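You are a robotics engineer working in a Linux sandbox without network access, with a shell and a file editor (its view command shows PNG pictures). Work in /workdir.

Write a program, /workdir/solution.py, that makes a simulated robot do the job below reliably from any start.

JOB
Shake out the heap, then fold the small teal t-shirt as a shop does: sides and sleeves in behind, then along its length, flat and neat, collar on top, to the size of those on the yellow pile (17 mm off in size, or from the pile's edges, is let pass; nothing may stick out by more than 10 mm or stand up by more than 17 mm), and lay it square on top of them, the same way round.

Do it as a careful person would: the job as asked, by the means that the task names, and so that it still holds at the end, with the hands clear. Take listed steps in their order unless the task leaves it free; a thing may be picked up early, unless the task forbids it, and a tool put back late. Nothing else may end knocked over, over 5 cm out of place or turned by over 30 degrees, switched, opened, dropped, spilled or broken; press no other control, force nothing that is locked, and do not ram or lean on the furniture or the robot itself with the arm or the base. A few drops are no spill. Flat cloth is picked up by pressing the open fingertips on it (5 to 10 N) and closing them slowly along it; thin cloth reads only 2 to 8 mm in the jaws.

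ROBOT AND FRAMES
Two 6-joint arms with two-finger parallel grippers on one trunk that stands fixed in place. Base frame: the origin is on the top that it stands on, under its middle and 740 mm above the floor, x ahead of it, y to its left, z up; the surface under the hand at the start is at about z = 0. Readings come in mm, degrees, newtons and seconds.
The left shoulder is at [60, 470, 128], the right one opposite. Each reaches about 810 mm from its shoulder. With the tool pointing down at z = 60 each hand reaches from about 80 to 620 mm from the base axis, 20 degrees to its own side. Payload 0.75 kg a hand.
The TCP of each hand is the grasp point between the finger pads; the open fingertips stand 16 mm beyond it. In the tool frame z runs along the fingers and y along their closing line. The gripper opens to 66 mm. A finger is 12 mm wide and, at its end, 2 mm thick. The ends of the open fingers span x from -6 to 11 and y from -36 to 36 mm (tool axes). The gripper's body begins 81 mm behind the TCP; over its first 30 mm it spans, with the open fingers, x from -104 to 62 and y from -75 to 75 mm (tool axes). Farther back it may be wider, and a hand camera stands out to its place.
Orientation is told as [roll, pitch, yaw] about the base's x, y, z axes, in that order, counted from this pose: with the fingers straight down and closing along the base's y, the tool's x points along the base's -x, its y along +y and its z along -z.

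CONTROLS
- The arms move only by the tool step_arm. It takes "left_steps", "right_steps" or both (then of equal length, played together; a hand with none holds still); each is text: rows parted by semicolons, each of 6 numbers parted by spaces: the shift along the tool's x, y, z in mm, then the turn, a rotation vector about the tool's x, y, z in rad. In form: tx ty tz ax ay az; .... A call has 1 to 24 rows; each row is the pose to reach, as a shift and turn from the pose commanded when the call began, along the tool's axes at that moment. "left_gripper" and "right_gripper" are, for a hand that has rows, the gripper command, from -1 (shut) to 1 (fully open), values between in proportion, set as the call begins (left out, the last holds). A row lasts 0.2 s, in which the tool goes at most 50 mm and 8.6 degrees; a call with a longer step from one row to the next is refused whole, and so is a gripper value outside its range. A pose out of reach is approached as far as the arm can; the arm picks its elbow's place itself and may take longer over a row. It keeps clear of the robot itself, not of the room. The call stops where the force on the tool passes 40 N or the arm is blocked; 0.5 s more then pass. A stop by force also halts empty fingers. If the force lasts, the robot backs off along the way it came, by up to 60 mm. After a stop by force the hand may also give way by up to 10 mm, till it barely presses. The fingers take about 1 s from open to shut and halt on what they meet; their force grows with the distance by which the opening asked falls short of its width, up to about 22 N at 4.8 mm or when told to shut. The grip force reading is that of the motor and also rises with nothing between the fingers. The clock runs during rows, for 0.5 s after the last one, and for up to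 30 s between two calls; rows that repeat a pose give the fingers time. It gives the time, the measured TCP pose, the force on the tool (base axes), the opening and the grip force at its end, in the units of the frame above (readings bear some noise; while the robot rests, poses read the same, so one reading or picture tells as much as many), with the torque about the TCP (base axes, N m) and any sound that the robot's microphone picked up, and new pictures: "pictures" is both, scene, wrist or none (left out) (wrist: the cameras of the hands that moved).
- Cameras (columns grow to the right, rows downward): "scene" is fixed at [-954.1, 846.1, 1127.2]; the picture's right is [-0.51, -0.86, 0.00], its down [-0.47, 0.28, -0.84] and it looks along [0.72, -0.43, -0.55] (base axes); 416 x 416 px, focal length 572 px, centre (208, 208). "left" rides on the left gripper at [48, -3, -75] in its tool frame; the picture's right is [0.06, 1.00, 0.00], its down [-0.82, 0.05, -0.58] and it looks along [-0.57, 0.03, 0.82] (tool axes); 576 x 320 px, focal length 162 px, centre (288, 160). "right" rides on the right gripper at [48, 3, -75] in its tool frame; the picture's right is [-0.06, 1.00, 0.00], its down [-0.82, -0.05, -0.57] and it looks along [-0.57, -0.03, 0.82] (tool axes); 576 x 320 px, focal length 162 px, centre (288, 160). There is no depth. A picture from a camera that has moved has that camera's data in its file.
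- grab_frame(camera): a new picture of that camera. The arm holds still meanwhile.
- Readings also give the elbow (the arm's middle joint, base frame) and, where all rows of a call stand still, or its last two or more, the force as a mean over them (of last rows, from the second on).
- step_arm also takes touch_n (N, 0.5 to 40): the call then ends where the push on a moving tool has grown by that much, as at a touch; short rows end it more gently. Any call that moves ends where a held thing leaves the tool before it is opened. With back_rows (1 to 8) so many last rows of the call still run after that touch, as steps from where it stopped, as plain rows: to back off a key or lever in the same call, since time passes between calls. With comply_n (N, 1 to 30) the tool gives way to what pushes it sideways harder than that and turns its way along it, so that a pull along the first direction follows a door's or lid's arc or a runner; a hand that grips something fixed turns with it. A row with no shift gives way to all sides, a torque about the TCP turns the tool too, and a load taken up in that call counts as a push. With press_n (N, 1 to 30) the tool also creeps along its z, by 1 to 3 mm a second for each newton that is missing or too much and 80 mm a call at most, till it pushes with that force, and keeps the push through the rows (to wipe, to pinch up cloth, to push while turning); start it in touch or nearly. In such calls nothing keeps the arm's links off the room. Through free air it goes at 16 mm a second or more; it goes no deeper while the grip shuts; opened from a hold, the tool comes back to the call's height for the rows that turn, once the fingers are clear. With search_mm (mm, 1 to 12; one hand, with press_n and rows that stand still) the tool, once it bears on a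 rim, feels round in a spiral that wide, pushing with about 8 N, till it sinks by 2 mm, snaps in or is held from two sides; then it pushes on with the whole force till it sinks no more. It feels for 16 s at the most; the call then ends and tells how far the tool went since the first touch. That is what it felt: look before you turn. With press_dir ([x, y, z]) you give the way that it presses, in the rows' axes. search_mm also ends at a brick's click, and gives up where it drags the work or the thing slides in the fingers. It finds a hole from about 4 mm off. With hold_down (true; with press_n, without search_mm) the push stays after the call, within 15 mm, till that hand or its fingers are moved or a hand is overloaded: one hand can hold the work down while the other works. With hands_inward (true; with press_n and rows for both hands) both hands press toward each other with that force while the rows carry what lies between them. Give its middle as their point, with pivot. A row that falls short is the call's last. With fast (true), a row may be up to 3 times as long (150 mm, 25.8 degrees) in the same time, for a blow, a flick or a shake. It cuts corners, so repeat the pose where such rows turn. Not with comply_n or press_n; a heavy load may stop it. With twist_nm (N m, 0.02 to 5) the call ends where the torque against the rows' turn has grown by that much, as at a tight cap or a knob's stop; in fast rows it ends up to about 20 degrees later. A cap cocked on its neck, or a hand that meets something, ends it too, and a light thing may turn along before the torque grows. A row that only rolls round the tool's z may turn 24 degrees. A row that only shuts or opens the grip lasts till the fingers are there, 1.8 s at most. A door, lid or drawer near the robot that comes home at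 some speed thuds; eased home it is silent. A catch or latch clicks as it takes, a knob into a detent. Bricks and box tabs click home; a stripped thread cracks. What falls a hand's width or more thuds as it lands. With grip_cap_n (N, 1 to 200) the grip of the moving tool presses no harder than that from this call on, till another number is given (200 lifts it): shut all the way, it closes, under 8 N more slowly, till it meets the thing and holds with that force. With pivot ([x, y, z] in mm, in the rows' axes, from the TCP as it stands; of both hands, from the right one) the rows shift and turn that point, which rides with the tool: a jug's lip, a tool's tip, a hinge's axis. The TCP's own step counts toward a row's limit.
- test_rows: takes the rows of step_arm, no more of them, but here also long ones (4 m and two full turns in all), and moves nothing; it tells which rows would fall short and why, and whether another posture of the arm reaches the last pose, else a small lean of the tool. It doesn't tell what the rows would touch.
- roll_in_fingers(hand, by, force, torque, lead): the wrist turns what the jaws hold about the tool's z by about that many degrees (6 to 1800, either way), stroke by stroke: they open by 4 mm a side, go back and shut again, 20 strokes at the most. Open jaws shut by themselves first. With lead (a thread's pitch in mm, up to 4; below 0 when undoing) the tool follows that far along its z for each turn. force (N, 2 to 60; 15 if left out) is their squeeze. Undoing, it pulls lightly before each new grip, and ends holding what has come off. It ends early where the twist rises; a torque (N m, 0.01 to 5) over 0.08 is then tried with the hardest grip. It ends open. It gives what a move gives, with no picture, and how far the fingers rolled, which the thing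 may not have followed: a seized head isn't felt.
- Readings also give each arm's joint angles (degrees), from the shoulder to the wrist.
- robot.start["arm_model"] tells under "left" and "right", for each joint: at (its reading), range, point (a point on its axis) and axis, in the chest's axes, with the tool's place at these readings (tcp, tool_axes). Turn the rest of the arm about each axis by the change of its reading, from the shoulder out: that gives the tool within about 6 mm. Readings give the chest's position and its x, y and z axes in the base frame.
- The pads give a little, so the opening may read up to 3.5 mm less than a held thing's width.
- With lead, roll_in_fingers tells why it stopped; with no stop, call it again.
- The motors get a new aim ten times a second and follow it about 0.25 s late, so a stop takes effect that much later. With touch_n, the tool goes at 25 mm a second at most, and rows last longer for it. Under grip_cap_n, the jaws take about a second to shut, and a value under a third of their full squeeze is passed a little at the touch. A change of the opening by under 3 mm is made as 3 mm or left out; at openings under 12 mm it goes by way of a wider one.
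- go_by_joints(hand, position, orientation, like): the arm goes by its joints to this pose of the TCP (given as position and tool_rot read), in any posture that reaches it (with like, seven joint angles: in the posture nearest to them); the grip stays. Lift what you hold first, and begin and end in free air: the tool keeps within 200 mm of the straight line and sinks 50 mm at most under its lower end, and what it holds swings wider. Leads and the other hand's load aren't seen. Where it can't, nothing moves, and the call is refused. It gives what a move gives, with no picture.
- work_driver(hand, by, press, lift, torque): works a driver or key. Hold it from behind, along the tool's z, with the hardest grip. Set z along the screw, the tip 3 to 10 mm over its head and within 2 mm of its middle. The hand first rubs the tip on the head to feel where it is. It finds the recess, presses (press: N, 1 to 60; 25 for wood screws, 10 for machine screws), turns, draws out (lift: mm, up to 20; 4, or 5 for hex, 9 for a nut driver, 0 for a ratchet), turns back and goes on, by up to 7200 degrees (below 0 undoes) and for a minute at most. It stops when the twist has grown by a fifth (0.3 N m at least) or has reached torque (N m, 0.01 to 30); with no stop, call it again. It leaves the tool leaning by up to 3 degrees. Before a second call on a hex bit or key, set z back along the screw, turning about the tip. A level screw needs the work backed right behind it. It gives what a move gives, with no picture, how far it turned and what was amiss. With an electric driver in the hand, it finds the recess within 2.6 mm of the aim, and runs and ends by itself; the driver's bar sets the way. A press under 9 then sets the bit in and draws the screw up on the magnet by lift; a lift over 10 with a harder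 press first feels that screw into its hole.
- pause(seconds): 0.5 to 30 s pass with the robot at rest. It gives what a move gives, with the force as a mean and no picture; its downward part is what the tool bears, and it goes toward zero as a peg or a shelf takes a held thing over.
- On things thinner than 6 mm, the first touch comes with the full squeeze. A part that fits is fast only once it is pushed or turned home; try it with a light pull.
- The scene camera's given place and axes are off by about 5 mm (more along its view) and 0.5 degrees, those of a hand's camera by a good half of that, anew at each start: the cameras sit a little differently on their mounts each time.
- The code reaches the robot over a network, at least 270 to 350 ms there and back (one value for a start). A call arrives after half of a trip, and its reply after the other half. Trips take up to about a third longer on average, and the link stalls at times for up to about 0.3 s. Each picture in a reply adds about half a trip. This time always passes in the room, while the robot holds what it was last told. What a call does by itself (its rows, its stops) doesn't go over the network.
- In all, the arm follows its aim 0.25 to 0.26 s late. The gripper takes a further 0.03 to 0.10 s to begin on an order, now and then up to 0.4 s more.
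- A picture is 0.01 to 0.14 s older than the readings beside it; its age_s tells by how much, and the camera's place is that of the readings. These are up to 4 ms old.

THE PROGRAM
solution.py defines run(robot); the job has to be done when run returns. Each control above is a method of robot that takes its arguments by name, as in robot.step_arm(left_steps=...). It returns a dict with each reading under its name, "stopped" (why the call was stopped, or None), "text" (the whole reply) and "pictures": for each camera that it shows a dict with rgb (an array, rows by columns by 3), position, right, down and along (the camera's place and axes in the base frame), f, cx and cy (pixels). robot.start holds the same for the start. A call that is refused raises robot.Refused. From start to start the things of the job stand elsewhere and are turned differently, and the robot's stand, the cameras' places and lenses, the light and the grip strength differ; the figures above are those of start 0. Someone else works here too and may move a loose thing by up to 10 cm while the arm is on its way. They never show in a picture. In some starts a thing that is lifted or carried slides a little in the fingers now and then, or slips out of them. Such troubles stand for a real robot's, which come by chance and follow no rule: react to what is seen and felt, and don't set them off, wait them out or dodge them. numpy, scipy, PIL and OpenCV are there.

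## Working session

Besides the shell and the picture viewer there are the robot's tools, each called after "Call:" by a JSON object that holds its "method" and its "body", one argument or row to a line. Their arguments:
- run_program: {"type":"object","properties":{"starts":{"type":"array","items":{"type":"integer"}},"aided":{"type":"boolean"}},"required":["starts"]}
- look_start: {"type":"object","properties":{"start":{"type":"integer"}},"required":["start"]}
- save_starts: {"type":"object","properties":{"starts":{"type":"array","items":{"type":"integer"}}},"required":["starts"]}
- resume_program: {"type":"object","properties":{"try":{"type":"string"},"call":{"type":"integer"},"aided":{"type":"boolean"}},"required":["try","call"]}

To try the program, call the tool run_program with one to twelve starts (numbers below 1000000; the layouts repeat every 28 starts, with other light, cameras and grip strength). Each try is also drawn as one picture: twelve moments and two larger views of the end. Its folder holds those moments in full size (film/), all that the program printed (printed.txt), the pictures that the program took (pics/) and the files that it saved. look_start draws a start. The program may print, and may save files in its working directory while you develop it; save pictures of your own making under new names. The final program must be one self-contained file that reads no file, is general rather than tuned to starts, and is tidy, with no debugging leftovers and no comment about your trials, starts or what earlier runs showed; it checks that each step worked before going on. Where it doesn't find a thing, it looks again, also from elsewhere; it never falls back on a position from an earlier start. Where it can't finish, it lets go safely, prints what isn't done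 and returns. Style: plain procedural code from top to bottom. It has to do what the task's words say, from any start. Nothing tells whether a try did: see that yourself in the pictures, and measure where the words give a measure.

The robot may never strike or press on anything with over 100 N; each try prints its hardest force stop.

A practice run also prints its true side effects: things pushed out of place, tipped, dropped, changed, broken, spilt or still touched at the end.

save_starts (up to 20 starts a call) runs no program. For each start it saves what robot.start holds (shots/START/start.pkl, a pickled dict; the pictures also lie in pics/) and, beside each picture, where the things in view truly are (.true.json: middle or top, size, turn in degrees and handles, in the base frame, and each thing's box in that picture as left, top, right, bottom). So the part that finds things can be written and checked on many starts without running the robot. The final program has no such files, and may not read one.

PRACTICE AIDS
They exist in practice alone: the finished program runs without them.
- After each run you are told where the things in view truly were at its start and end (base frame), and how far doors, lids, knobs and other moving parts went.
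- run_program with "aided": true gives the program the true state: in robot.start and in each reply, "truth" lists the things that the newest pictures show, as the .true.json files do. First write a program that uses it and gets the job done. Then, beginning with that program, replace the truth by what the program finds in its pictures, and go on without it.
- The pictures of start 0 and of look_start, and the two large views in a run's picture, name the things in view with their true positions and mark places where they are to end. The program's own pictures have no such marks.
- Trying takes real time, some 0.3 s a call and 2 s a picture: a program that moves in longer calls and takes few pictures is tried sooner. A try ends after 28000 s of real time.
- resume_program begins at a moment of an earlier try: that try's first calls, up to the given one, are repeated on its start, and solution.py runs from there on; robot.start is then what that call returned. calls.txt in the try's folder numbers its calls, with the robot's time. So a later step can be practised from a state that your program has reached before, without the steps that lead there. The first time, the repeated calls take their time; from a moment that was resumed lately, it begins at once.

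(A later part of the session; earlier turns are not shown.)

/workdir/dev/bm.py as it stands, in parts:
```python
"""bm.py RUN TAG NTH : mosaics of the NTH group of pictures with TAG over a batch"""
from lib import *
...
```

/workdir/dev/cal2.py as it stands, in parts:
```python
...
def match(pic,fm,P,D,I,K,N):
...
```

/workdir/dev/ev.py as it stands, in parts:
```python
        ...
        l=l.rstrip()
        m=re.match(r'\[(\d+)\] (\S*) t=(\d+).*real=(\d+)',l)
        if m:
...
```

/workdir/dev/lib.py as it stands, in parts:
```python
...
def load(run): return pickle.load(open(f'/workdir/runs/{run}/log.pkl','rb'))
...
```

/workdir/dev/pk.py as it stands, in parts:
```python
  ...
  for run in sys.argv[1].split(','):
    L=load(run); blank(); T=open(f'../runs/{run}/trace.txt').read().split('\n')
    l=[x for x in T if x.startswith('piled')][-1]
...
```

```bash
cd /workdir; for s in 159 152 156; do echo == $s; grep -n -E "stack|^piled|^held|^laid" runs/035_start$s/trace.txt | cut -c1-230 | head -40; done
```

```text
== 159
16:[8] do_job>fold_and_stack>spread>survey t=35.1 real=60 l:[487, 222, 297, 17, 0, -29] F[-8, 6, -5] o66.0 g0 r:[490, -42, 297, 41, -1, 36] F[-3, -3, -3] o66.0 g0 
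18:[9] do_job>fold_and_stack>spread>survey t=37.5 real=63 l:[323, 215, 297, 0, 0, -44] F[6, -4, 4] o66.0 g0 r:[320, -38, 286, 16, -1, 57] F[2, 3, -2] o66.0 g0 
20:[10] do_job>fold_and_stack>spread>survey t=39.8 real=67 l:[150, 214, 301, -1, 1, -71] F[2, -5, 3] o66.0 g0 r:[149, -40, 293, 2, -1, 78] F[-1, -4, -6] o66.0 g0 
31:[17] fold_and_stack>spread>lay_better>open_out>hang_and_trail t=54.2 real=211 l:[121, 161, 144, -5, 6, -37] F[0, -1, -3] o2.9 g21 
34:[20] fold_and_stack>spread>lay_better>open_out>hang_and_trail t=63.0 real=286 l:[428, -13, 496, 77, 0, 0] F[-6, 8, -7] o2.9 g21 
35:[21] fold_and_stack>spread>lay_better>open_out>hang_and_trail t=67.3 real=323 l:[174, 259, 169, 0, 1, 1] F[3, -4, 3] o2.7 g21 
41:[24] do_job>fold_and_stack>spread>lay_better>open_out t=73.7 real=413 l:[157, 280, 49, 0, 0, -1] F[0, 0, 3] o2.7 g21 
42:[25] fold_and_stack>spread>lay_better>open_out>let_go t=75.1 real=435 l:[156, 280, 48, 0, 1, -1] F[1, -1, 3] o21.8 g0 
43:[26] fold_and_stack>spread>lay_better>open_out>let_go t=76.1 real=453 l:[154, 284, 50, -1, 1, -1] F[1, -1, -5] o21.8 g0 
44:[27] fold_and_stack>spread>lay_better>open_out>let_go t=77.6 real=474 l:[154, 283, 175, -1, 1, -1] F[-1, -1, -4] o21.8 g0 
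51:[34] fold_and_stack>spread>lay_better>open_out>hang_and_trail t=92.5 real=653 l:[328, 145, 139, -7, 3, -69] F[1, -1, -4] o4.8 g20 
54:[37] fold_and_stack>spread>lay_better>open_out>hang_and_trail t=101.7 real=810 l:[426, -12, 493, 77, 0, 0] F[-5, 6, -7] o4.3 g20 
55:[38] fold_and_stack>spread>lay_better>open_out>hang_and_trail t=106.0 real=879 l:[176, 261, 170, -1, 0, 1] F[3, -4, 1] o4.3 g21 
61:[41] do_job>fold_and_stack>spread>lay_better>open_out t=112.4 real=984 l:[153, 281, 49, 0, 0, -2] F[1, 0, 3] o4.3 g21 
62:[42] fold_and_stack>spread>lay_better>open_out>let_go t=113.8 real=1006 l:[153, 282, 47, 0, 1, -1] F[0, 0, 2] o22.3 g0 
63:[43] fold_and_stack>spread>lay_better>open_out>let_go t=114.9 real=1020 l:[151, 285, 50, -1, 1, -1] F[1, -1, -4] o22.3 g0 
64:[44] fold_and_stack>spread>lay_better>open_out>let_go t=116.3 real=1042 l:[151, 285, 170, -1, 1, -2] F[0, -1, -2] o22.3 g0 
71:[51] fold_and_stack>spread>lay_better>open_out>hang_and_trail t=129.4 real=1212 l:[281, 139, 141, -7, -2, 66] F[1, -1, -4] o1.6 g21 
74:[54] fold_and_stack>spread>lay_better>open_out>hang_and_trail t=138.7 real=1362 l:[430, -12, 495, 77, 0, 0] F[-7, 7, -8] o1.6 g20 
75:[55] fold_and_stack>spread>lay_better>open_out>hang_and_trail t=143.0 real=1431 l:[175, 261, 167, 0, 0, 1] F[2, -5, 2] o1.6 g21 
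89:[66] fold_and_stack>spread>lay_better>open_out>lay_between t=168.2 real=1781 l:[245, 322, 365, 0, 0, 61] F[4, -3, 4] o1.5 g21 r:[173, -71, 363, 15, -1, -6] F[-1, -4, -3] o2.4 g21 
90:[67] fold_and_stack>spread>lay_better>open_out>lay_between t=172.1 real=1830 l:[584, 263, 27, 0, 0, 78] F[-12, 4, 0] o1.6 g21 r:[518, -136, 27, 0, -1, -44] F[-10, -8, 0] o2.4 g21 
94:[71] do_job>fold_and_stack>spread>survey t=180.4 real=1870 l:[498, 218, 284, 16, 0, -29] F[4, -2, -1] o65.7 g0 r:[496, -38, 283, 40, 0, 36] F[6, 5, 1] o66.0 g0 
96:[72] do_job>fold_and_stack>spread>survey t=182.8 real=1873 l:[323, 215, 295, -1, 0, -44] F[5, -7, 4] o65.7 g0 r:[325, -39, 287, 16, -1, 57] F[-2, -2, -4] o66.0 g0 
98:[73] do_job>fold_and_stack>spread>survey t=185.1 real=1877 l:[153, 218, 298, 0, 0, -70] F[2, -4, 4] o65.7 g0 r:[147, -37, 291, 2, -1, 78] F[-2, -7, -5] o66.0 g0 
104:[74] fold_and_stack>spread>lay_better>lay_by_hem>pinch t=190.7 real=1885 l:[254, 261, 130, 5, 4, 54] F[-1, 0, 3] o37.6 g0 r:[203, -5, 128, 0, -7, -6] F[-1, -1, 2] o37.9 g0 
105:[75] fold_and_stack>spread>lay_better>lay_by_hem>pinch>nip t=192.5 real=1887 l:[254, 261, 33, 5, 3, 55] F[1, -1, 3] o37.6 g0 r:[203, -7, 30, 0, -7, -7] F[1, 1, 3] o37.9 g0 
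106:[76] fold_and_stack>spread>lay_better>lay_by_hem>pinch>nip t=193.9 real=1893 l:[253, 262, 6, 5, 4, 55] F[0, 0, 4] o37.6 g0 r:[204, -3, 5, 0, -7, -7] F[0, 1, 2] o37.9 g0 
107:[77] fold_and_stack>spread>lay_better>lay_by_hem>pinch>nip t=195.4 real=1902 l:[253, 261, 4, 5, 4, 55] F[-7, 6, 15] o38.4 g2 r:[204, -2, 2, 1, -7, -8] F[-1, -3, 16] o37.9 g0 
108:[78] fold_and_stack>spread>lay_better>lay_by_hem>pinch>nip t=197.4 real=1919 l:[271, 257, 4, 5, 4, 54] F[-5, 5, 14] o1.8 g20 r:[218, -5, 2, 1, -7, -7] F[-2, -6, 8] o2.5 g22 
109:[79] do_job>fold_and_stack>spread>lay_better>lay_by_hem t=200.5 real=1946 l:[315, 215, 400, 12, 0, 51] F[-6, 4, -9] o1.8 g21 r:[290, -46, 387, 31, -1, -20] F[2, 6, 3] o2.2 g22 
110:[80] fold_and_stack>spread>lay_better>lay_by_hem>shake t=202.4 real=1960 l:[305, 210, 508, 44, 0, 34] F[2, -3, 4] o1.8 g21 r:[302, -47, 501, 58, 0, -17] F[1, 2, 1] o2.2 g22 
111:[81] fold_and_stack>spread>lay_better>lay_by_hem>shake t=206.1 real=1989 l:[301, 215, 508, 44, 0, 34] F[0, 0, -2] o1.8 g21 r:[304, -46, 504, 59, -1, -17] F[4, 7, 7] o2.2 g21 
112:[82] do_job>fold_and_stack>spread>lay_better>lay_by_hem t=209.0 real=2012 l:[179, 278, 461, 21, 0, 50] F[2, -3, 6] o1.6 g21 r:[76, 33, 451, 50, -1, 11] F[-1, -7, -9] o2.2 g21 
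113:[83] do_job>fold_and_stack>spread>lay_better>lay_by_hem t=214.4 real=2056 l:[588, 118, 20, 18, 0, 77] F[3, -2, 2] o1.6 g22 r:[493, -130, 21, 0, -1, -31] F[-9, -8, 0] o2.2 g21 
114:[84] fold_and_stack>spread>lay_better>lay_by_hem>let_go t=215.9 real=2066 l:[588, 119, 19, 18, 0, 77] F[-2, 2, 1] o21.8 g0 r:[493, -130, 20, 0, -1, -31] F[-8, -7, -1] o22.3 g0 
115:[85] fold_and_stack>spread>lay_better>lay_by_hem>let_go t=217.3 real=2075 l:[604, 115, 27, 20, 0, 77] F[-3, 3, 1] o21.8 g0 r:[510, -136, 30, 0, -1, -33] F[-10, -8, 0] o22.3 g0 
116:[86] fold_and_stack>spread>lay_better>lay_by_hem>let_go t=218.7 real=2082 l:[604, 118, 130, 28, 0, 77] F[2, 0, -3] o21.8 g0 r:[511, -134, 136, 7, -1, -32] F[1, 2, -3] o22.3 g0 
117:[87] do_job>fold_and_stack>spread>survey t=223.1 real=2089 l:[495, 218, 286, 16, 0, -29] F[1, -1, -4] o66.0 g0 r:[495, -39, 282, 40, 0, 36] F[6, 7, 2] o65.5 g0 
119:[88] do_job>fold_and_stack>spread>survey t=225.4 real=2092 l:[326, 222, 293, -1, 0, -43] F[4, -4, 2] o66.0 g0 r:[325, -39, 290, 16, -1, 57] F[2, 6, 0] o65.5 g0 
== 152
18:[10] do_job>fold_and_stack>spread>survey t=46.8 real=78 l:[488, 220, 299, 17, 0, -29] F[-8, 5, -4] o66.0 g0 r:[489, -41, 297, 41, -1, 36] F[-7, -6, -5] o66.0 g0 
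20:[11] do_job>fold_and_stack>spread>survey t=49.2 real=82 l:[323, 216, 296, 0, 0, -44] F[6, -6, 4] o66.0 g0 r:[321, -37, 289, 16, -1, 57] F[-1, -1, -4] o66.0 g0 
22:[12] do_job>fold_and_stack>spread>survey t=51.5 real=84 l:[150, 217, 299, 0, 0, -70] F[2, -6, 4] o66.0 g0 r:[151, -38, 291, 2, -1, 78] F[-1, -4, -5] o66.0 g0 
33:[19] fold_and_stack>spread>lay_better>open_out>hang_and_trail t=65.4 real=214 l:[128, 158, 145, -5, 5, -36] F[1, -1, -4] o2.3 g26 
36:[22] fold_and_stack>spread>lay_better>open_out>hang_and_trail t=73.9 real=283 l:[428, -11, 491, 77, 0, 0] F[-5, 8, -7] o2.3 g26 
37:[23] fold_and_stack>spread>lay_better>open_out>hang_and_trail t=78.0 real=338 l:[172, 258, 170, 0, 0, 0] F[3, -4, 1] o2.3 g26 
43:[26] do_job>fold_and_stack>spread>lay_better>open_out t=84.2 real=425 l:[154, 277, 49, 0, 0, -2] F[0, -1, 3] o2.3 g26 
44:[27] fold_and_stack>spread>lay_better>open_out>let_go t=85.6 real=445 l:[154, 278, 47, 0, 0, -2] F[1, -1, 3] o22.4 g0 
45:[28] fold_and_stack>spread>lay_better>open_out>let_go t=86.6 real=458 l:[152, 282, 49, -1, 0, -2] F[0, 0, -5] o22.4 g0 
46:[29] fold_and_stack>spread>lay_better>open_out>let_go t=88.0 real=470 l:[152, 281, 173, -1, 0, -2] F[0, 0, -4] o22.4 g0 
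53:[36] fold_and_stack>spread>lay_better>open_out>hang_and_trail t=101.3 real=620 l:[319, 87, 138, -8, -1, 78] F[0, 0, -4] o5.2 g18 
56:[39] fold_and_stack>spread>lay_better>open_out>hang_and_trail t=111.0 real=767 l:[424, -9, 493, 77, 0, 0] F[-3, 3, -2] o5.2 g18 
57:[40] fold_and_stack>spread>lay_better>open_out>hang_and_trail t=115.1 real=822 l:[171, 260, 168, 0, 0, 0] F[2, -4, 2] o5.2 g18 
63:[43] do_job>fold_and_stack>spread>lay_better>open_out t=121.3 real=916 l:[154, 279, 48, 0, 0, -1] F[0, -1, 4] o5.2 g18 
64:[44] fold_and_stack>spread>lay_better>open_out>let_go t=122.8 real=940 l:[153, 279, 46, 0, 0, -2] F[0, 0, 2] o22.1 g0 
65:[45] fold_and_stack>spread>lay_better>open_out>let_go t=123.8 real=957 l:[151, 285, 49, -1, 0, -2] F[0, 0, -5] o22.1 g0 
66:[46] fold_and_stack>spread>lay_better>open_out>let_go t=125.2 real=973 l:[150, 285, 171, -1, 0, -2] F[1, -1, -3] o22.1 g0 
73:[53] fold_and_stack>spread>lay_better>open_out>hang_and_trail t=138.8 real=1082 l:[304, 49, 133, -8, 1, -84] F[0, -1, -4] o2.3 g26 
76:[56] fold_and_stack>spread>lay_better>open_out>hang_and_trail t=148.3 real=1228 l:[428, -8, 494, 77, 0, 0] F[-6, 7, -6] o2.3 g26 
77:[57] fold_and_stack>spread>lay_better>open_out>hang_and_trail t=152.4 real=1301 l:[173, 262, 168, 0, 0, 0] F[3, -4, 2] o2.3 g26 
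92:[69] fold_and_stack>spread>lay_better>open_out>lay_between t=178.2 real=1676 l:[242, 322, 368, 0, 0, 61] F[4, -4, 5] o2.3 g26 r:[170, -71, 362, 14, -1, -5] F[-2, -6, -7] o3.1 g26 
93:[70] fold_and_stack>spread>lay_better>open_out>lay_between t=182.1 real=1734 l:[583, 262, 27, -1, 0, 78] F[-13, 4, -1] o2.3 g26 r:[514, -133, 23, 0, -1, -43] F[-9, -5, -2] o3.1 g26 
97:[74] do_job>fold_and_stack>spread>survey t=190.4 real=1790 l:[493, 222, 287, 16, 0, -29] F[7, -2, 1] o66.0 g0 r:[493, -37, 276, 40, -1, 36] F[7, 7, 2] o66.0 g0 
99:[75] do_job>fold_and_stack>spread>survey t=192.7 real=1793 l:[322, 220, 295, -1, 0, -44] F[4, -2, 1] o66.0 g0 r:[318, -36, 284, 16, -1, 57] F[3, 4, 2] o66.0 g0 
101:[76] do_job>fold_and_stack>spread>survey t=195.1 real=1797 l:[149, 217, 296, 0, 0, -70] F[2, -6, 4] o66.0 g0 r:[149, -39, 292, 2, -1, 78] F[-2, -7, -6] o66.0 g0 
106:[77] fold_and_stack>spread>lay_better>lay_by_sleeves>pinch t=201.1 real=1805 l:[602, 264, 126, 11, -9, 25] F[-12, 4, -3] o48.1 g0 r:[316, -91, 127, 6, -2, -76] F[-1, 1, 2] o48.1 g0 
107:[78] fold_and_stack>spread>lay_better>lay_by_sleeves>pinch>nip t=203.0 real=1809 l:[608, 267, 33, 5, -10, 26] F[1, 0, 2] o48.1 g0 r:[312, -96, 29, 6, -2, -76] F[1, 1, 2] o48.1 g0 
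108:[79] fold_and_stack>spread>lay_better>lay_by_sleeves>pinch>nip t=204.4 real=1817 l:[608, 268, 8, 6, -9, 25] F[2, -2, 3] o48.1 g0 r:[312, -96, 6, 6, -2, -76] F[0, 0, 2] o48.1 g0 
109:[80] fold_and_stack>spread>lay_better>lay_by_sleeves>pinch>nip t=205.8 real=1828 l:[608, 268, 7, 6, -9, 26] F[5, -1, 11] o47.6 g0 r:[312, -96, 4, 5, -2, -77] F[-7, -12, 15] o49.7 g4 
110:[81] fold_and_stack>spread>lay_better>lay_by_sleeves>pinch>nip t=207.2 real=1839 l:[607, 268, 7, 7, -9, 26] F[15, -2, 8] o48.6 g1 r:[316, -91, 4, 5, -2, -76] F[-3, -5, 1] o48.1 g0 
111:[82] fold_and_stack>spread>lay_better>lay_by_sleeves>pinch>nip t=208.7 real=1850 l:[604, 267, 6, 7, -9, 27] F[16, -1, 8] o48.6 g2 r:[316, -91, 4, 6, -2, -76] F[-6, -9, 13] o49.1 g2 
112:[83] fold_and_stack>spread>lay_better>lay_by_sleeves>pinch>nip t=210.9 real=1870 l:[582, 245, 7, 6, -9, 26] F[11, -2, 9] o2.3 g26 r:[336, -71, 3, 6, -2, -76] F[-3, -6, 10] o2.3 g26 
113:[84] do_job>fold_and_stack>spread>lay_better>lay_by_sleeves t=212.5 real=1887 l:[573, 237, 133, 9, -10, 25] F[1, 0, -3] o2.3 g26 r:[336, -73, 133, 4, -3, -76] F[2, 1, -3] o2.3 g26 
116:[87] fold_and_stack>spread>lay_better>lay_by_sleeves>lay_between t=221.4 real=1977 l:[241, 323, 367, 0, 0, 61] F[4, -3, 4] o2.3 g26 r:[166, -72, 364, 15, -1, -5] F[-2, -5, -4] o2.3 g26 
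117:[88] fold_and_stack>spread>lay_better>lay_by_sleeves>lay_between t=225.3 real=2014 l:[581, 262, 25, 0, 0, 78] F[-11, 5, 0] o2.3 g26 r:[513, -136, 28, -1, -1, -44] F[-8, -6, -1] o2.3 g26 
121:[92] do_job>fold_and_stack>spread>survey t=233.7 real=2056 l:[493, 221, 283, 16, 0, -28] F[0, 0, -4] o65.5 g0 r:[492, -39, 280, 40, 0, 36] F[2, 1, -2] o65.8 g0 
123:[93] do_job>fold_and_stack>spread>survey t=236.0 real=2060 l:[324, 219, 295, 0, 0, -44] F[6, -5, 4] o65.5 g0 r:[319, -39, 286, 16, -1, 57] F[-1, -2, -3] o65.8 g0 
125:[94] do_job>fold_and_stack>spread>survey t=238.4 real=2064 l:[149, 218, 297, 0, 0, -70] F[1, -5, 4] o65.5 g0 r:[147, -40, 293, 2, -1, 78] F[0, -6, -5] o65.8 g0 
137:[102] fold_and_stack>spread>lay_better>open_out>hang_and_trail t=254.1 real=2205 l:[564, 242, 132, 6, -10, 29] F[1, 0, -4] o2.9 g26 
140:[105] fold_and_stack>spread>lay_better>open_out>hang_and_trail t=262.7 real=2332 l:[423, -10, 493, 77, 0, 0] F[-3, 5, -4] o2.9 g26 
== 156
16:[8] do_job>fold_and_stack>spread>survey t=35.2 real=62 l:[489, 220, 298, 17, 0, -29] F[-4, 3, -2] o66.0 g0 r:[491, -42, 295, 41, 0, 36] F[-5, -3, -2] o66.0 g0 
18:[9] do_job>fold_and_stack>spread>survey t=37.6 real=66 l:[323, 217, 295, -1, 0, -44] F[6, -6, 4] o66.0 g0 r:[322, -37, 287, 16, -1, 57] F[-1, -1, -4] o66.0 g0 
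20:[10] do_job>fold_and_stack>spread>survey t=40.0 real=69 l:[150, 218, 298, -1, 1, -70] F[2, -5, 4] o66.0 g0 r:[150, -39, 295, 2, -1, 78] F[-1, -10, -7] o66.0 g0 
32:[18] fold_and_stack>spread>lay_better>open_out>hang_and_trail t=57.0 real=198 l:[90, 102, 140, 17, 6, 3] F[0, 0, -4] o2.2 g30 
35:[21] fold_and_stack>spread>lay_better>open_out>hang_and_trail t=65.8 real=279 l:[425, -11, 493, 77, 0, 1] F[-4, 8, -6] o2.0 g31 
36:[22] fold_and_stack>spread>lay_better>open_out>hang_and_trail t=70.1 real=312 l:[172, 259, 170, -1, 1, 0] F[3, -4, 3] o2.0 g31 
52:[35] fold_and_stack>spread>lay_better>open_out>lay_between t=98.2 real=683 l:[243, 321, 370, 0, 0, 60] F[3, -3, 4] o2.0 g32 r:[170, -69, 361, 14, -1, -6] F[-2, -6, -6] o2.2 g31 
53:[36] fold_and_stack>spread>lay_better>open_out>lay_between t=102.1 real=739 l:[583, 262, 30, 0, 0, 78] F[-12, 4, 0] o2.0 g32 r:[516, -135, 25, -1, -1, -43] F[-10, -7, -1] o2.2 g31 
57:[40] do_job>fold_and_stack>spread>survey t=111.1 real=804 l:[494, 219, 288, 16, 0, -29] F[0, 1, -4] o66.0 g0 r:[494, -37, 276, 40, 0, 36] F[4, 4, 0] o66.0 g0 
59:[41] do_job>fold_and_stack>spread>survey t=113.5 real=808 l:[324, 217, 295, -1, 0, -44] F[6, -6, 4] o66.0 g0 r:[323, -35, 281, 16, -1, 57] F[-1, -1, -4] o66.0 g0 
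61:[42] do_job>fold_and_stack>spread>survey t=115.9 real=812 l:[153, 218, 297, -1, 1, -70] F[2, -4, 4] o66.0 g0 r:[151, -37, 288, 2, -1, 78] F[-1, -6, -7] o66.0 g0 
73:[49] fold_and_stack>spread>lay_better>open_out>hang_and_trail t=130.6 real=919 l:[305, -35, 130, 9, 6, -8] F[1, -2, -4] o2.2 g31 
76:[52] fold_and_stack>spread>lay_better>open_out>hang_and_trail t=139.0 real=1025 l:[425, -11, 495, 77, 0, 0] F[-5, 7, -7] o2.0 g31 
77:[53] fold_and_stack>spread>lay_better>open_out>hang_and_trail t=143.3 real=1082 l:[172, 260, 171, -1, 1, 0] F[2, -5, 2] o2.0 g31 
92:[65] fold_and_stack>spread>lay_better>open_out>lay_between t=169.6 real=1505 l:[242, 321, 371, 0, 0, 60] F[4, -3, 4] o2.0 g31 r:[171, -70, 363, 15, -1, -6] F[-1, -6, -7] o2.2 g31 
93:[66] fold_and_stack>spread>lay_better>open_out>lay_between t=173.6 real=1567 l:[583, 264, 31, 0, 0, 78] F[-10, 2, -2] o2.0 g31 r:[515, -135, 28, -1, -1, -43] F[-11, -7, 0] o2.2 g31 
97:[70] do_job>fold_and_stack>spread>survey t=183.1 real=1643 l:[494, 220, 289, 16, 0, -29] F[0, 1, -4] o65.5 g0 r:[493, -36, 281, 40, 0, 36] F[7, 7, 3] o66.0 g0 
99:[71] do_job>fold_and_stack>spread>survey t=185.5 real=1647 l:[324, 216, 297, -1, 0, -44] F[6, -5, 3] o65.5 g0 r:[322, -36, 281, 16, -1, 57] F[0, 0, -3] o66.0 g0 
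101:[72] do_job>fold_and_stack>spread>survey t=187.8 real=1651 l:[153, 220, 299, -1, 1, -70] F[2, -6, 4] o65.5 g0 r:[150, -37, 289, 2, -1, 78] F[0, 0, -1] o66.0 g0 
106:[73] fold_and_stack>spread>lay_better>lay_by_sleeves>pinch t=193.4 real=1657 l:[581, 275, 130, 8, -4, 36] F[-10, 4, -2] o47.5 g0 r:[232, -1, 128, 4, -5, -43] F[0, 2, 2] o48.0 g0 
107:[74] fold_and_stack>spread>lay_better>lay_by_sleeves>pinch>nip t=195.2 real=1661 l:[586, 277, 33, -1, -5, 38] F[-12, 4, -1] o47.5 g0 r:[230, -5, 30, 4, -5, -44] F[2, 1, 2] o48.0 g0 
108:[75] fold_and_stack>spread>lay_better>lay_by_sleeves>pinch>nip t=196.7 real=1670 l:[588, 277, 6, -4, -5, 38] F[-13, 4, 0] o47.5 g0 r:[226, -4, 6, 4, -5, -44] F[0, 1, 2] o48.0 g0 
109:[76] fold_and_stack>spread>lay_better>lay_by_sleeves>pinch>nip t=198.2 real=1690 l:[588, 277, 5, -3, -5, 38] F[9, -3, 10] o47.5 g0 r:[226, -4, 5, 4, -5, -44] F[-4, -13, 12] o48.8 g2 
110:[77] fold_and_stack>spread>lay_better>lay_by_sleeves>pinch>nip t=199.6 real=1711 l:[586, 277, 5, -3, -4, 39] F[14, -4, 6] o48.2 g2 r:[226, -4, 4, 3, -5, -45] F[-6, -13, 8] o49.0 g3 
111:[78] fold_and_stack>spread>lay_better>lay_by_sleeves>pinch>nip t=201.1 real=1733 l:[582, 277, 5, -3, -4, 39] F[17, -4, 7] o48.2 g2 r:[231, 1, 5, 3, -5, -44] F[-6, -11, 6] o48.8 g2 
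112:[79] fold_and_stack>spread>lay_better>lay_by_sleeves>pinch>nip t=203.3 real=1773 l:[558, 262, 5, -3, -4, 38] F[11, -2, 9] o2.8 g31 r:[259, 15, 4, 4, -5, -44] F[-4, -8, 8] o3.0 g31 
113:[80] do_job>fold_and_stack>spread>lay_better>lay_by_sleeves t=205.0 real=1809 l:[550, 256, 135, 3, -4, 37] F[1, -1, -3] o2.8 g31 r:[262, 12, 129, 2, -5, -43] F[0, 0, -3] o3.0 g31 
116:[83] fold_and_stack>spread>lay_better>lay_by_sleeves>lay_between t=214.1 real=1895 l:[240, 317, 368, 0, 0, 59] F[4, -4, 4] o2.5 g31 r:[171, -68, 366, 14, -1, -6] F[-2, -8, -8] o2.8 g31 
117:[84] fold_and_stack>spread>lay_better>lay_by_sleeves>lay_between t=218.0 real=1926 l:[582, 259, 28, 0, 0, 78] F[-10, 4, -1] o2.5 g31 r:[515, -131, 28, 2, -1, -43] F[-8, -6, 0] o2.8 g31 
121:[88] do_job>fold_and_stack>spread>survey t=227.3 real=1975 l:[494, 219, 284, 16, 0, -29] F[1, -1, -3] o66.0 g0 r:[494, -38, 280, 40, -1, 36] F[4, 4, 0] o65.2 g0 
123:[89] do_job>fold_and_stack>spread>survey t=229.7 real=1980 l:[322, 217, 293, 0, 0, -44] F[6, -5, 4] o66.0 g0 r:[322, -37, 282, 16, -1, 57] F[3, 2, -2] o65.2 g0 
125:[90] do_job>fold_and_stack>spread>survey t=232.1 real=1984 l:[151, 218, 295, -1, 1, -70] F[3, -5, 3] o66.0 g0 r:[150, -39, 295, 2, -1, 78] F[-1, -7, -4] o65.2 g0 
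131:[91] fold_and_stack>spread>lay_better>lay_by_hem>pinch t=238.2 real=1994 l:[264, 257, 132, 5, 4, 53] F[0, -1, 2] o38.0 g0 r:[215, -8, 129, 1, -7, -8] F[0, 0, 3] o38.2 g0 
132:[92] fold_and_stack>spread>lay_better>lay_by_hem>pinch>nip t=240.1 real=1996 l:[264, 259, 34, 5, 4, 54] F[0, -1, 3] o38.0 g0 r:[215, -8, 30, 1, -7, -9] F[0, 0, 3] o38.2 g0 
133:[93] fold_and_stack>spread>lay_better>lay_by_hem>pinch>nip t=241.5 real=2002 l:[264, 257, 5, 5, 4, 54] F[0, 0, 3] o38.0 g0 r:[215, -8, 6, 1, -7, -9] F[0, 2, 4] o38.2 g0 
134:[94] fold_and_stack>spread>lay_better>lay_by_hem>pinch>nip t=243.0 real=2014 l:[265, 257, 3, 5, 4, 54] F[-7, 7, 16] o38.8 g2 r:[215, -7, 4, 1, -7, -10] F[-1, -2, 13] o38.2 g0 
135:[95] fold_and_stack>spread>lay_better>lay_by_hem>pinch>nip t=245.1 real=2033 l:[283, 253, 3, 5, 4, 54] F[-4, 4, 12] o2.0 g31 r:[231, -11, 4, 1, -7, -9] F[-4, -4, 8] o2.2 g31 
136:[96] do_job>fold_and_stack>spread>lay_better>lay_by_hem t=248.3 real=2062 l:[313, 214, 397, 12, 0, 50] F[-5, 4, -6] o2.0 g31 r:[287, -48, 385, 31, -1, -19] F[0, 1, -3] o2.2 g31 
137:[97] fold_and_stack>spread>lay_better>lay_by_hem>shake t=250.3 real=2074 l:[301, 212, 506, 44, 0, 34] F[4, -4, 8] o2.0 g31 r:[300, -46, 500, 58, -1, -17] F[4, 8, 7] o2.2 g31 
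138:[98] fold_and_stack>spread>lay_better>lay_by_hem>shake t=253.9 real=2101 l:[300, 213, 505, 44, 0, 34] F[2, -2, 5] o2.0 g31 r:[300, -48, 500, 58, -1, -17] F[1, 3, 1] o2.2 g31 
```

```bash
cd /workdir/dev; cat bm.py; cat > y1.py <<'E'
"""y1.py RUN...: hands and yellow during stack"""
from bm import *
import re
for run in sys.argv[1:]:
    L=load(run); print('==',run)
    tr={int(m.group(1)):l for l in open(f'../runs/{run}/trace.txt') for m in [re.match(r'\[(\d+)\]',l)] if m}
    last=None
    for i,r in enumerate(L):
        tag=r.get('tag','')
        ys=[t for t in (r.get('truth') or []) if 'yellow' in t['name']]
        st=('>stack' in tag.replace('fold_and_stack','') or tag.startswith('stack')) and 'nip' not in tag
        if st and 'look_at' not in tag: print(i, tag[-22:], re.sub(r'.*real=\d+','',tr[i]).strip()[:130])
        if ys and r.get('pictures'):
            p=[np.round(np.r_[y['centre'],y['yaw']]).astype(int).tolist() for y in ys]
            if p!=last: print('   ',i,tag[-25:],p)
            last=p
E
python y1.py 035_start159 035_start152 035_start156 035_start148 | cut -c1-200
```

```text
"""bm.py RUN TAG NTH : mosaics of the NTH group of pictures with TAG over a batch"""
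from lib import *
import os
def groups(L,tag):
    idx=[i for i,r in enumerate(L) if r.get('tag','').endswith(tag) and r.get('pictures')]
    G=[]
    for i in idx:
        if G and all(L[j].get("tag","").endswith(tag) for j in range(G[-1][-1],i)): G[-1].append(i)
        else: G.append([i])
    return G
def runs(n): return sorted([os.path.basename(d) for d in glob.glob(f'/workdir/runs/{n}_start*') if os.path.exists(d+'/log.pkl')],key=lambda s:int(s.split('start')[1]))
if __name__=='__main__':
    n,tag,k=sys.argv[1],sys.argv[2],int(sys.argv[3]); ims=[];lab=[]
    box_=eval(sys.argv[4]) if len(sys.argv)>4 else ((30,-230),(630,380),1.6,4)
    for run in runs(n):
        L=load(run); blank(); G=groups(L,tag)
        if len(G)<=k or len(G)<-k: continue
        ims.append(mosaic(views(L,G[k]),lo=box_[0],hi=box_[1],cell=box_[2])); lab.append(run[9:]+' '+str(G[k]))
    mont(ims,box_[3],'/workdir/v/a.png',1.0,lab)
== 035_start159
    0  [[201, -246, 39, -101], [200, -246, 18, -103]]
    8 d_and_stack>spread>survey [[201, -246, 39, -101]]
    9 d_and_stack>spread>survey [[201, -246, 39, -101], [200, -246, 18, -103]]
    99 k>retried>fold_right>peek [[200, -246, 18, -103], [201, -246, 39, -101]]
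    103 retried>fold_right>survey [[201, -246, 39, -101], [200, -246, 18, -103]]
151 nd_stack>retried>stack l:[337, 400, 278, -1, 0, 0] F[6, -1, 5] o66.0 g0
154 ck>retried>stack>pinch l:[412, 116, 128, 20, -19, 60] F[-4, 3, 0] o43.9 g0 r:[361, -35, 126, 19, -6, -13] F[-4, -7, -1] o43.9 g0
160 nd_stack>retried>stack l:[336, -196, 118, 50, 0, 25] F[-5, 11, 0] o5.1 g21 r:[311, -334, 128, 0, 0, -49] F[4, 3, 0] o1.9 g21
161 ack>retried>stack>peek l:[337, -197, 119, 50, 0, 25] F[-5, 11, 0] o5.1 g21 r:[311, -335, 128, 0, 0, -50] F[4, 2, -2] o1.9 g21
162 nd_stack>retried>stack l:[133, -153, 66, 45, -13, 13] F[4, -10, 2] o5.1 g21 r:[95, -290, 76, -12, -1, 2] F[1, 3, 1] o1.9 g20
163 k>retried>stack>settle l:[119, -152, 68, 45, -13, 13] F[2, -10, -2] o5.0 g21 r:[91, -291, 76, -12, -1, 2] F[0, -1, -1] o1.9 g21
164 k>retried>stack>settle l:[118, -151, 69, 44, -13, 13] F[1, -1, -5] o5.0 g21 r:[90, -291, 77, -13, -1, 2] F[0, -4, -2] o1.9 g21
165 ack>retried>stack>peek l:[118, -151, 69, 44, -13, 13] F[0, -2, -6] o5.0 g21 r:[90, -291, 77, -12, -1, 2] F[0, -2, -1] o1.9 g21
    165 _stack>retried>stack>peek [[161, -237, 39, -93], [180, -242, 18, -99]]
166 k>retried>stack>let_go l:[117, -150, 70, 44, -13, 12] F[0, 0, -4] o21.9 g0 r:[90, -290, 77, -12, -1, 2] F[0, -3, -1] o22.1 g0
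167 k>retried>stack>let_go l:[97, -150, 82, 44, -12, 12] F[2, -10, -3] o21.9 g0 r:[73, -288, 84, -13, 0, 6] F[0, 1, -5] o22.1 g0
168 k>retried>stack>let_go l:[189, -160, 190, 35, 0, 19] F[-2, 10, -3] o21.9 g0 r:[155, -314, 197, -21, -1, -18] F[-1, -3, -2] o22.1 g0
169 nd_stack>retried>stack l:[335, 398, 278, 0, 0, 0] F[6, -2, 2] o21.9 g0
== 035_start152
    0  [[189, -228, 39, -106], [187, -225, 18, -108]]
    10 d_and_stack>spread>survey [[189, -228, 39, -106]]
    11 d_and_stack>spread>survey [[189, -228, 39, -106], [187, -225, 18, -108]]
    143 d_and_stack>spread>survey [[189, -228, 39, -106]]
    154 k>retried>fold_right>peek [[201, -226, 18, -111], [203, -232, 39, -109]]
    158 retried>fold_right>survey [[203, -232, 39, -109], [201, -226, 18, -111]]
203 nd_stack>retried>stack l:[331, 400, 279, 0, 0, 0] F[6, -1, 4] o65.8 g0
206 ck>retried>stack>pinch l:[438, 131, 126, 14, -14, 70] F[-6, 4, 0] o43.9 g0 r:[374, -15, 127, 19, -5, -15] F[-5, -7, -1] o43.7 g0
214 nd_stack>retried>stack l:[331, -202, 118, 50, 0, 26] F[-5, 12, 0] o4.9 g26 r:[299, -339, 125, 0, 0, -47] F[4, 3, 1] o4.7 g26
215 ack>retried>stack>peek l:[332, -202, 119, 50, 0, 26] F[-4, 10, 0] o4.9 g26 r:[299, -340, 125, 0, 0, -47] F[4, 1, 0] o4.7 g26
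216 nd_stack>retried>stack l:[135, -130, 64, 45, -15, 15] F[3, -9, 0] o4.7 g26 r:[94, -263, 76, -6, -1, 6] F[0, 0, 2] o4.4 g26
217 k>retried>stack>settle l:[128, -128, 68, 45, -15, 15] F[2, -7, -3] o4.7 g26 r:[94, -264, 75, -6, -1, 6] F[1, 6, 0] o4.4 g26
218 k>retried>stack>settle l:[127, -127, 70, 44, -15, 15] F[2, -2, -4] o4.7 g26 r:[93, -266, 76, -6, -1, 6] F[1, 5, -2] o4.4 g26
219 ack>retried>stack>peek l:[127, -127, 71, 44, -15, 15] F[0, -1, -5] o4.7 g26 r:[94, -266, 76, -6, -1, 6] F[1, 4, -2] o4.4 g26
    219 _stack>retried>stack>peek [[190, -227, 39, -106], [194, -224, 18, -110]]
220 k>retried>stack>let_go l:[126, -127, 74, 44, -16, 15] F[0, -1, -2] o21.6 g0 r:[93, -267, 76, -7, -1, 6] F[1, 1, 0] o22.4 g0
221 k>retried>stack>let_go l:[107, -124, 85, 45, -14, 14] F[3, -8, -3] o21.6 g0 r:[77, -263, 83, -7, -1, 10] F[0, 1, -3] o22.4 g0
222 k>retried>stack>let_go l:[199, -149, 190, 35, -10, 27] F[-3, 10, -3] o21.6 g0 r:[146, -298, 195, -19, 11, -6] F[-2, -2, -3] o22.4 g0
223 nd_stack>retried>stack l:[335, 399, 272, 0, 0, 0] F[6, 0, 2] o21.6 g0
== 035_start156
    0  [[115, -235, 39, -85]]
    1 do_job>learn_the_room [[115, -235, 39, -85], [115, -230, 18, -88]]
    24 r>open_out>hang_and_trail [[115, -235, 39, -85]]
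    41 d_and_stack>spread>survey [[115, -235, 39, -85], [115, -230, 18, -88]]
    55 r>open_out>hang_and_trail [[115, -235, 39, -85]]
    71 d_and_stack>spread>survey [[115, -235, 39, -85], [115, -230, 18, -88]]
    118 k>retried>fold_right>peek [[115, -230, 18, -88], [115, -235, 39, -85]]
    122 retried>fold_right>survey [[115, -235, 39, -85], [115, -230, 18, -88]]
171 nd_stack>retried>stack l:[333, 400, 279, 0, 0, 0] F[5, -2, 3] o66.0 g0
174 ck>retried>stack>pinch l:[416, 108, 127, 21, -18, 57] F[-5, 4, 0] o44.0 g0 r:[372, -25, 126, 19, -2, -23] F[-4, -6, -1] o43.8 g0
181 nd_stack>retried>stack l:[236, -162, 119, 32, -12, 12] F[-3, 10, -2] o4.8 g31 r:[242, -283, 126, 3, 19, -48] F[4, 3, -1] o2.2 g31
182 ack>retried>stack>peek l:[236, -162, 120, 32, -11, 12] F[-5, 11, -3] o4.8 g31 r:[241, -283, 125, 2, 19, -48] F[5, 3, 1] o2.2 g31
183 nd_stack>retried>stack l:[20, -178, 65, 56, -17, -3] F[1, -5, 0] o4.8 g31 r:[24, -298, 75, 3, 34, 11] F[2, 0, 3] o2.0 g30
184 k>retried>stack>settle l:[19, -177, 63, 55, -17, -4] F[1, 1, -3] o4.8 g31 r:[19, -298, 75, 4, 34, 12] F[1, 2, -1] o2.0 g31
185 k>retried>stack>settle l:[12, -179, 67, 54, -17, -4] F[0, 0, -4] o4.8 g31 r:[16, -300, 76, 4, 35, 13] F[2, 0, -4] o2.0 g30
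186 ack>retried>stack>peek l:[12, -179, 68, 54, -17, -4] F[0, -2, -4] o4.8 g31 r:[16, -300, 76, 4, 35, 13] F[0, 1, -2] o2.0 g31
    186 _stack>retried>stack>peek [[102, -236, 39, -83], [110, -229, 18, -87]]
187 k>retried>stack>let_go l:[9, -179, 71, 55, -17, -4] F[0, -1, -3] o21.8 g0 r:[16, -300, 76, 4, 35, 13] F[-1, 0, -1] o22.0 g0
188 k>retried>stack>let_go l:[-11, -180, 74, 54, -16, -5] F[0, -1, -4] o21.8 g0 r:[-2, -303, 83, 2, 34, 17] F[0, -1, -5] o22.0 g0
189 k>retried>stack>let_go l:[82, -170, 170, 45, 2, -1] F[0, -3, -3] o21.8 g0 r:[90, -305, 192, -25, -1, -12] F[0, 0, -4] o22.0 g0 !!gaps 5 60 169
190 nd_stack>retried>stack l:[333, 399, 276, 0, 0, 0] F[6, 0, 3] o21.8 g0
== 035_start148
    0  [[151, -251, 39, -109], [149, -245, 18, -112]]
    89 k>retried>fold_right>peek [[149, -245, 18, -112], [151, -251, 39, -109]]
    93 retried>fold_right>survey [[151, -251, 39, -109], [149, -245, 18, -112]]
    94 retried>fold_right>survey [[151, -251, 39, -109]]
    109 ried>fold_left_hem>survey [[151, -251, 39, -109], [149, -245, 18, -112]]
    124 d>fold_left_sleeve>survey [[151, -251, 39, -109]]
    135 >retried>fold_length>peek [[151, -251, 39, -109], [149, -245, 18, -112]]
141 nd_stack>retried>stack l:[332, 401, 280, 0, 0, 0] F[5, 0, 4] o65.5 g0
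144 ck>retried>stack>pinch l:[410, 118, 127, 20, -20, 62] F[-4, 4, -1] o44.6 g0 r:[357, -19, 127, 18, -7, -10] F[-4, -6, -1] o43.9 g0
149 nd_stack>retried>stack l:[298, -220, 118, 52, 0, 27] F[-3, 12, -1] o4.0 g33 r:[254, -346, 129, -6, 0, -36] F[4, 3, 0] o5.0 g33
150 ack>retried>stack>peek l:[298, -221, 118, 52, 0, 27] F[-3, 10, 0] o4.0 g33 r:[253, -347, 129, -6, 0, -36] F[4, 3, 0] o5.0 g34
151 nd_stack>retried>stack l:[100, -146, 62, 36, -16, 20] F[3, -10, 0] o3.6 g33 r:[48, -275, 76, -8, -11, 26] F[1, 0, 3] o4.3 g33
152 k>retried>stack>settle l:[94, -146, 64, 35, -15, 20] F[0, 0, -4] o3.6 g33 r:[45, -276, 76, -8, -12, 26] F[1, 0, 0] o4.3 g33
153 k>retried>stack>settle l:[90, -149, 73, 35, -15, 20] F[0, 2, -3] o3.6 g33 r:[44, -276, 76, -9, -12, 26] F[1, -2, -1] o4.3 g34
154 ack>retried>stack>peek l:[90, -149, 74, 35, -15, 20] F[1, 1, -3] o3.6 g32 r:[44, -276, 76, -8, -12, 26] F[2, -3, -1] o4.3 g33
    154 _stack>retried>stack>peek [[151, -250, 39, -109], [149, -245, 18, -111]]
155 k>retried>stack>let_go l:[89, -150, 76, 36, -15, 20] F[0, 3, -3] o21.6 g0 r:[42, -277, 77, -9, -12, 26] F[1, -1, -1] o22.3 g0
156 k>retried>stack>let_go l:[69, -146, 84, 36, -15, 18] F[1, -11, -1] o21.6 g0 r:[28, -272, 84, -10, -11, 30] F[1, -4, -3] o22.3 g0
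157 k>retried>stack>let_go l:[154, -166, 191, 35, -10, 23] F[-1, 11, -3] o21.6 g0 r:[106, -309, 192, -25, 10, 4] F[1, 0, -3] o22.3 g0
158 nd_stack>retried>stack l:[333, 400, 275, 0, 0, 0] F[4, -1, 3] o21.6 g0
```

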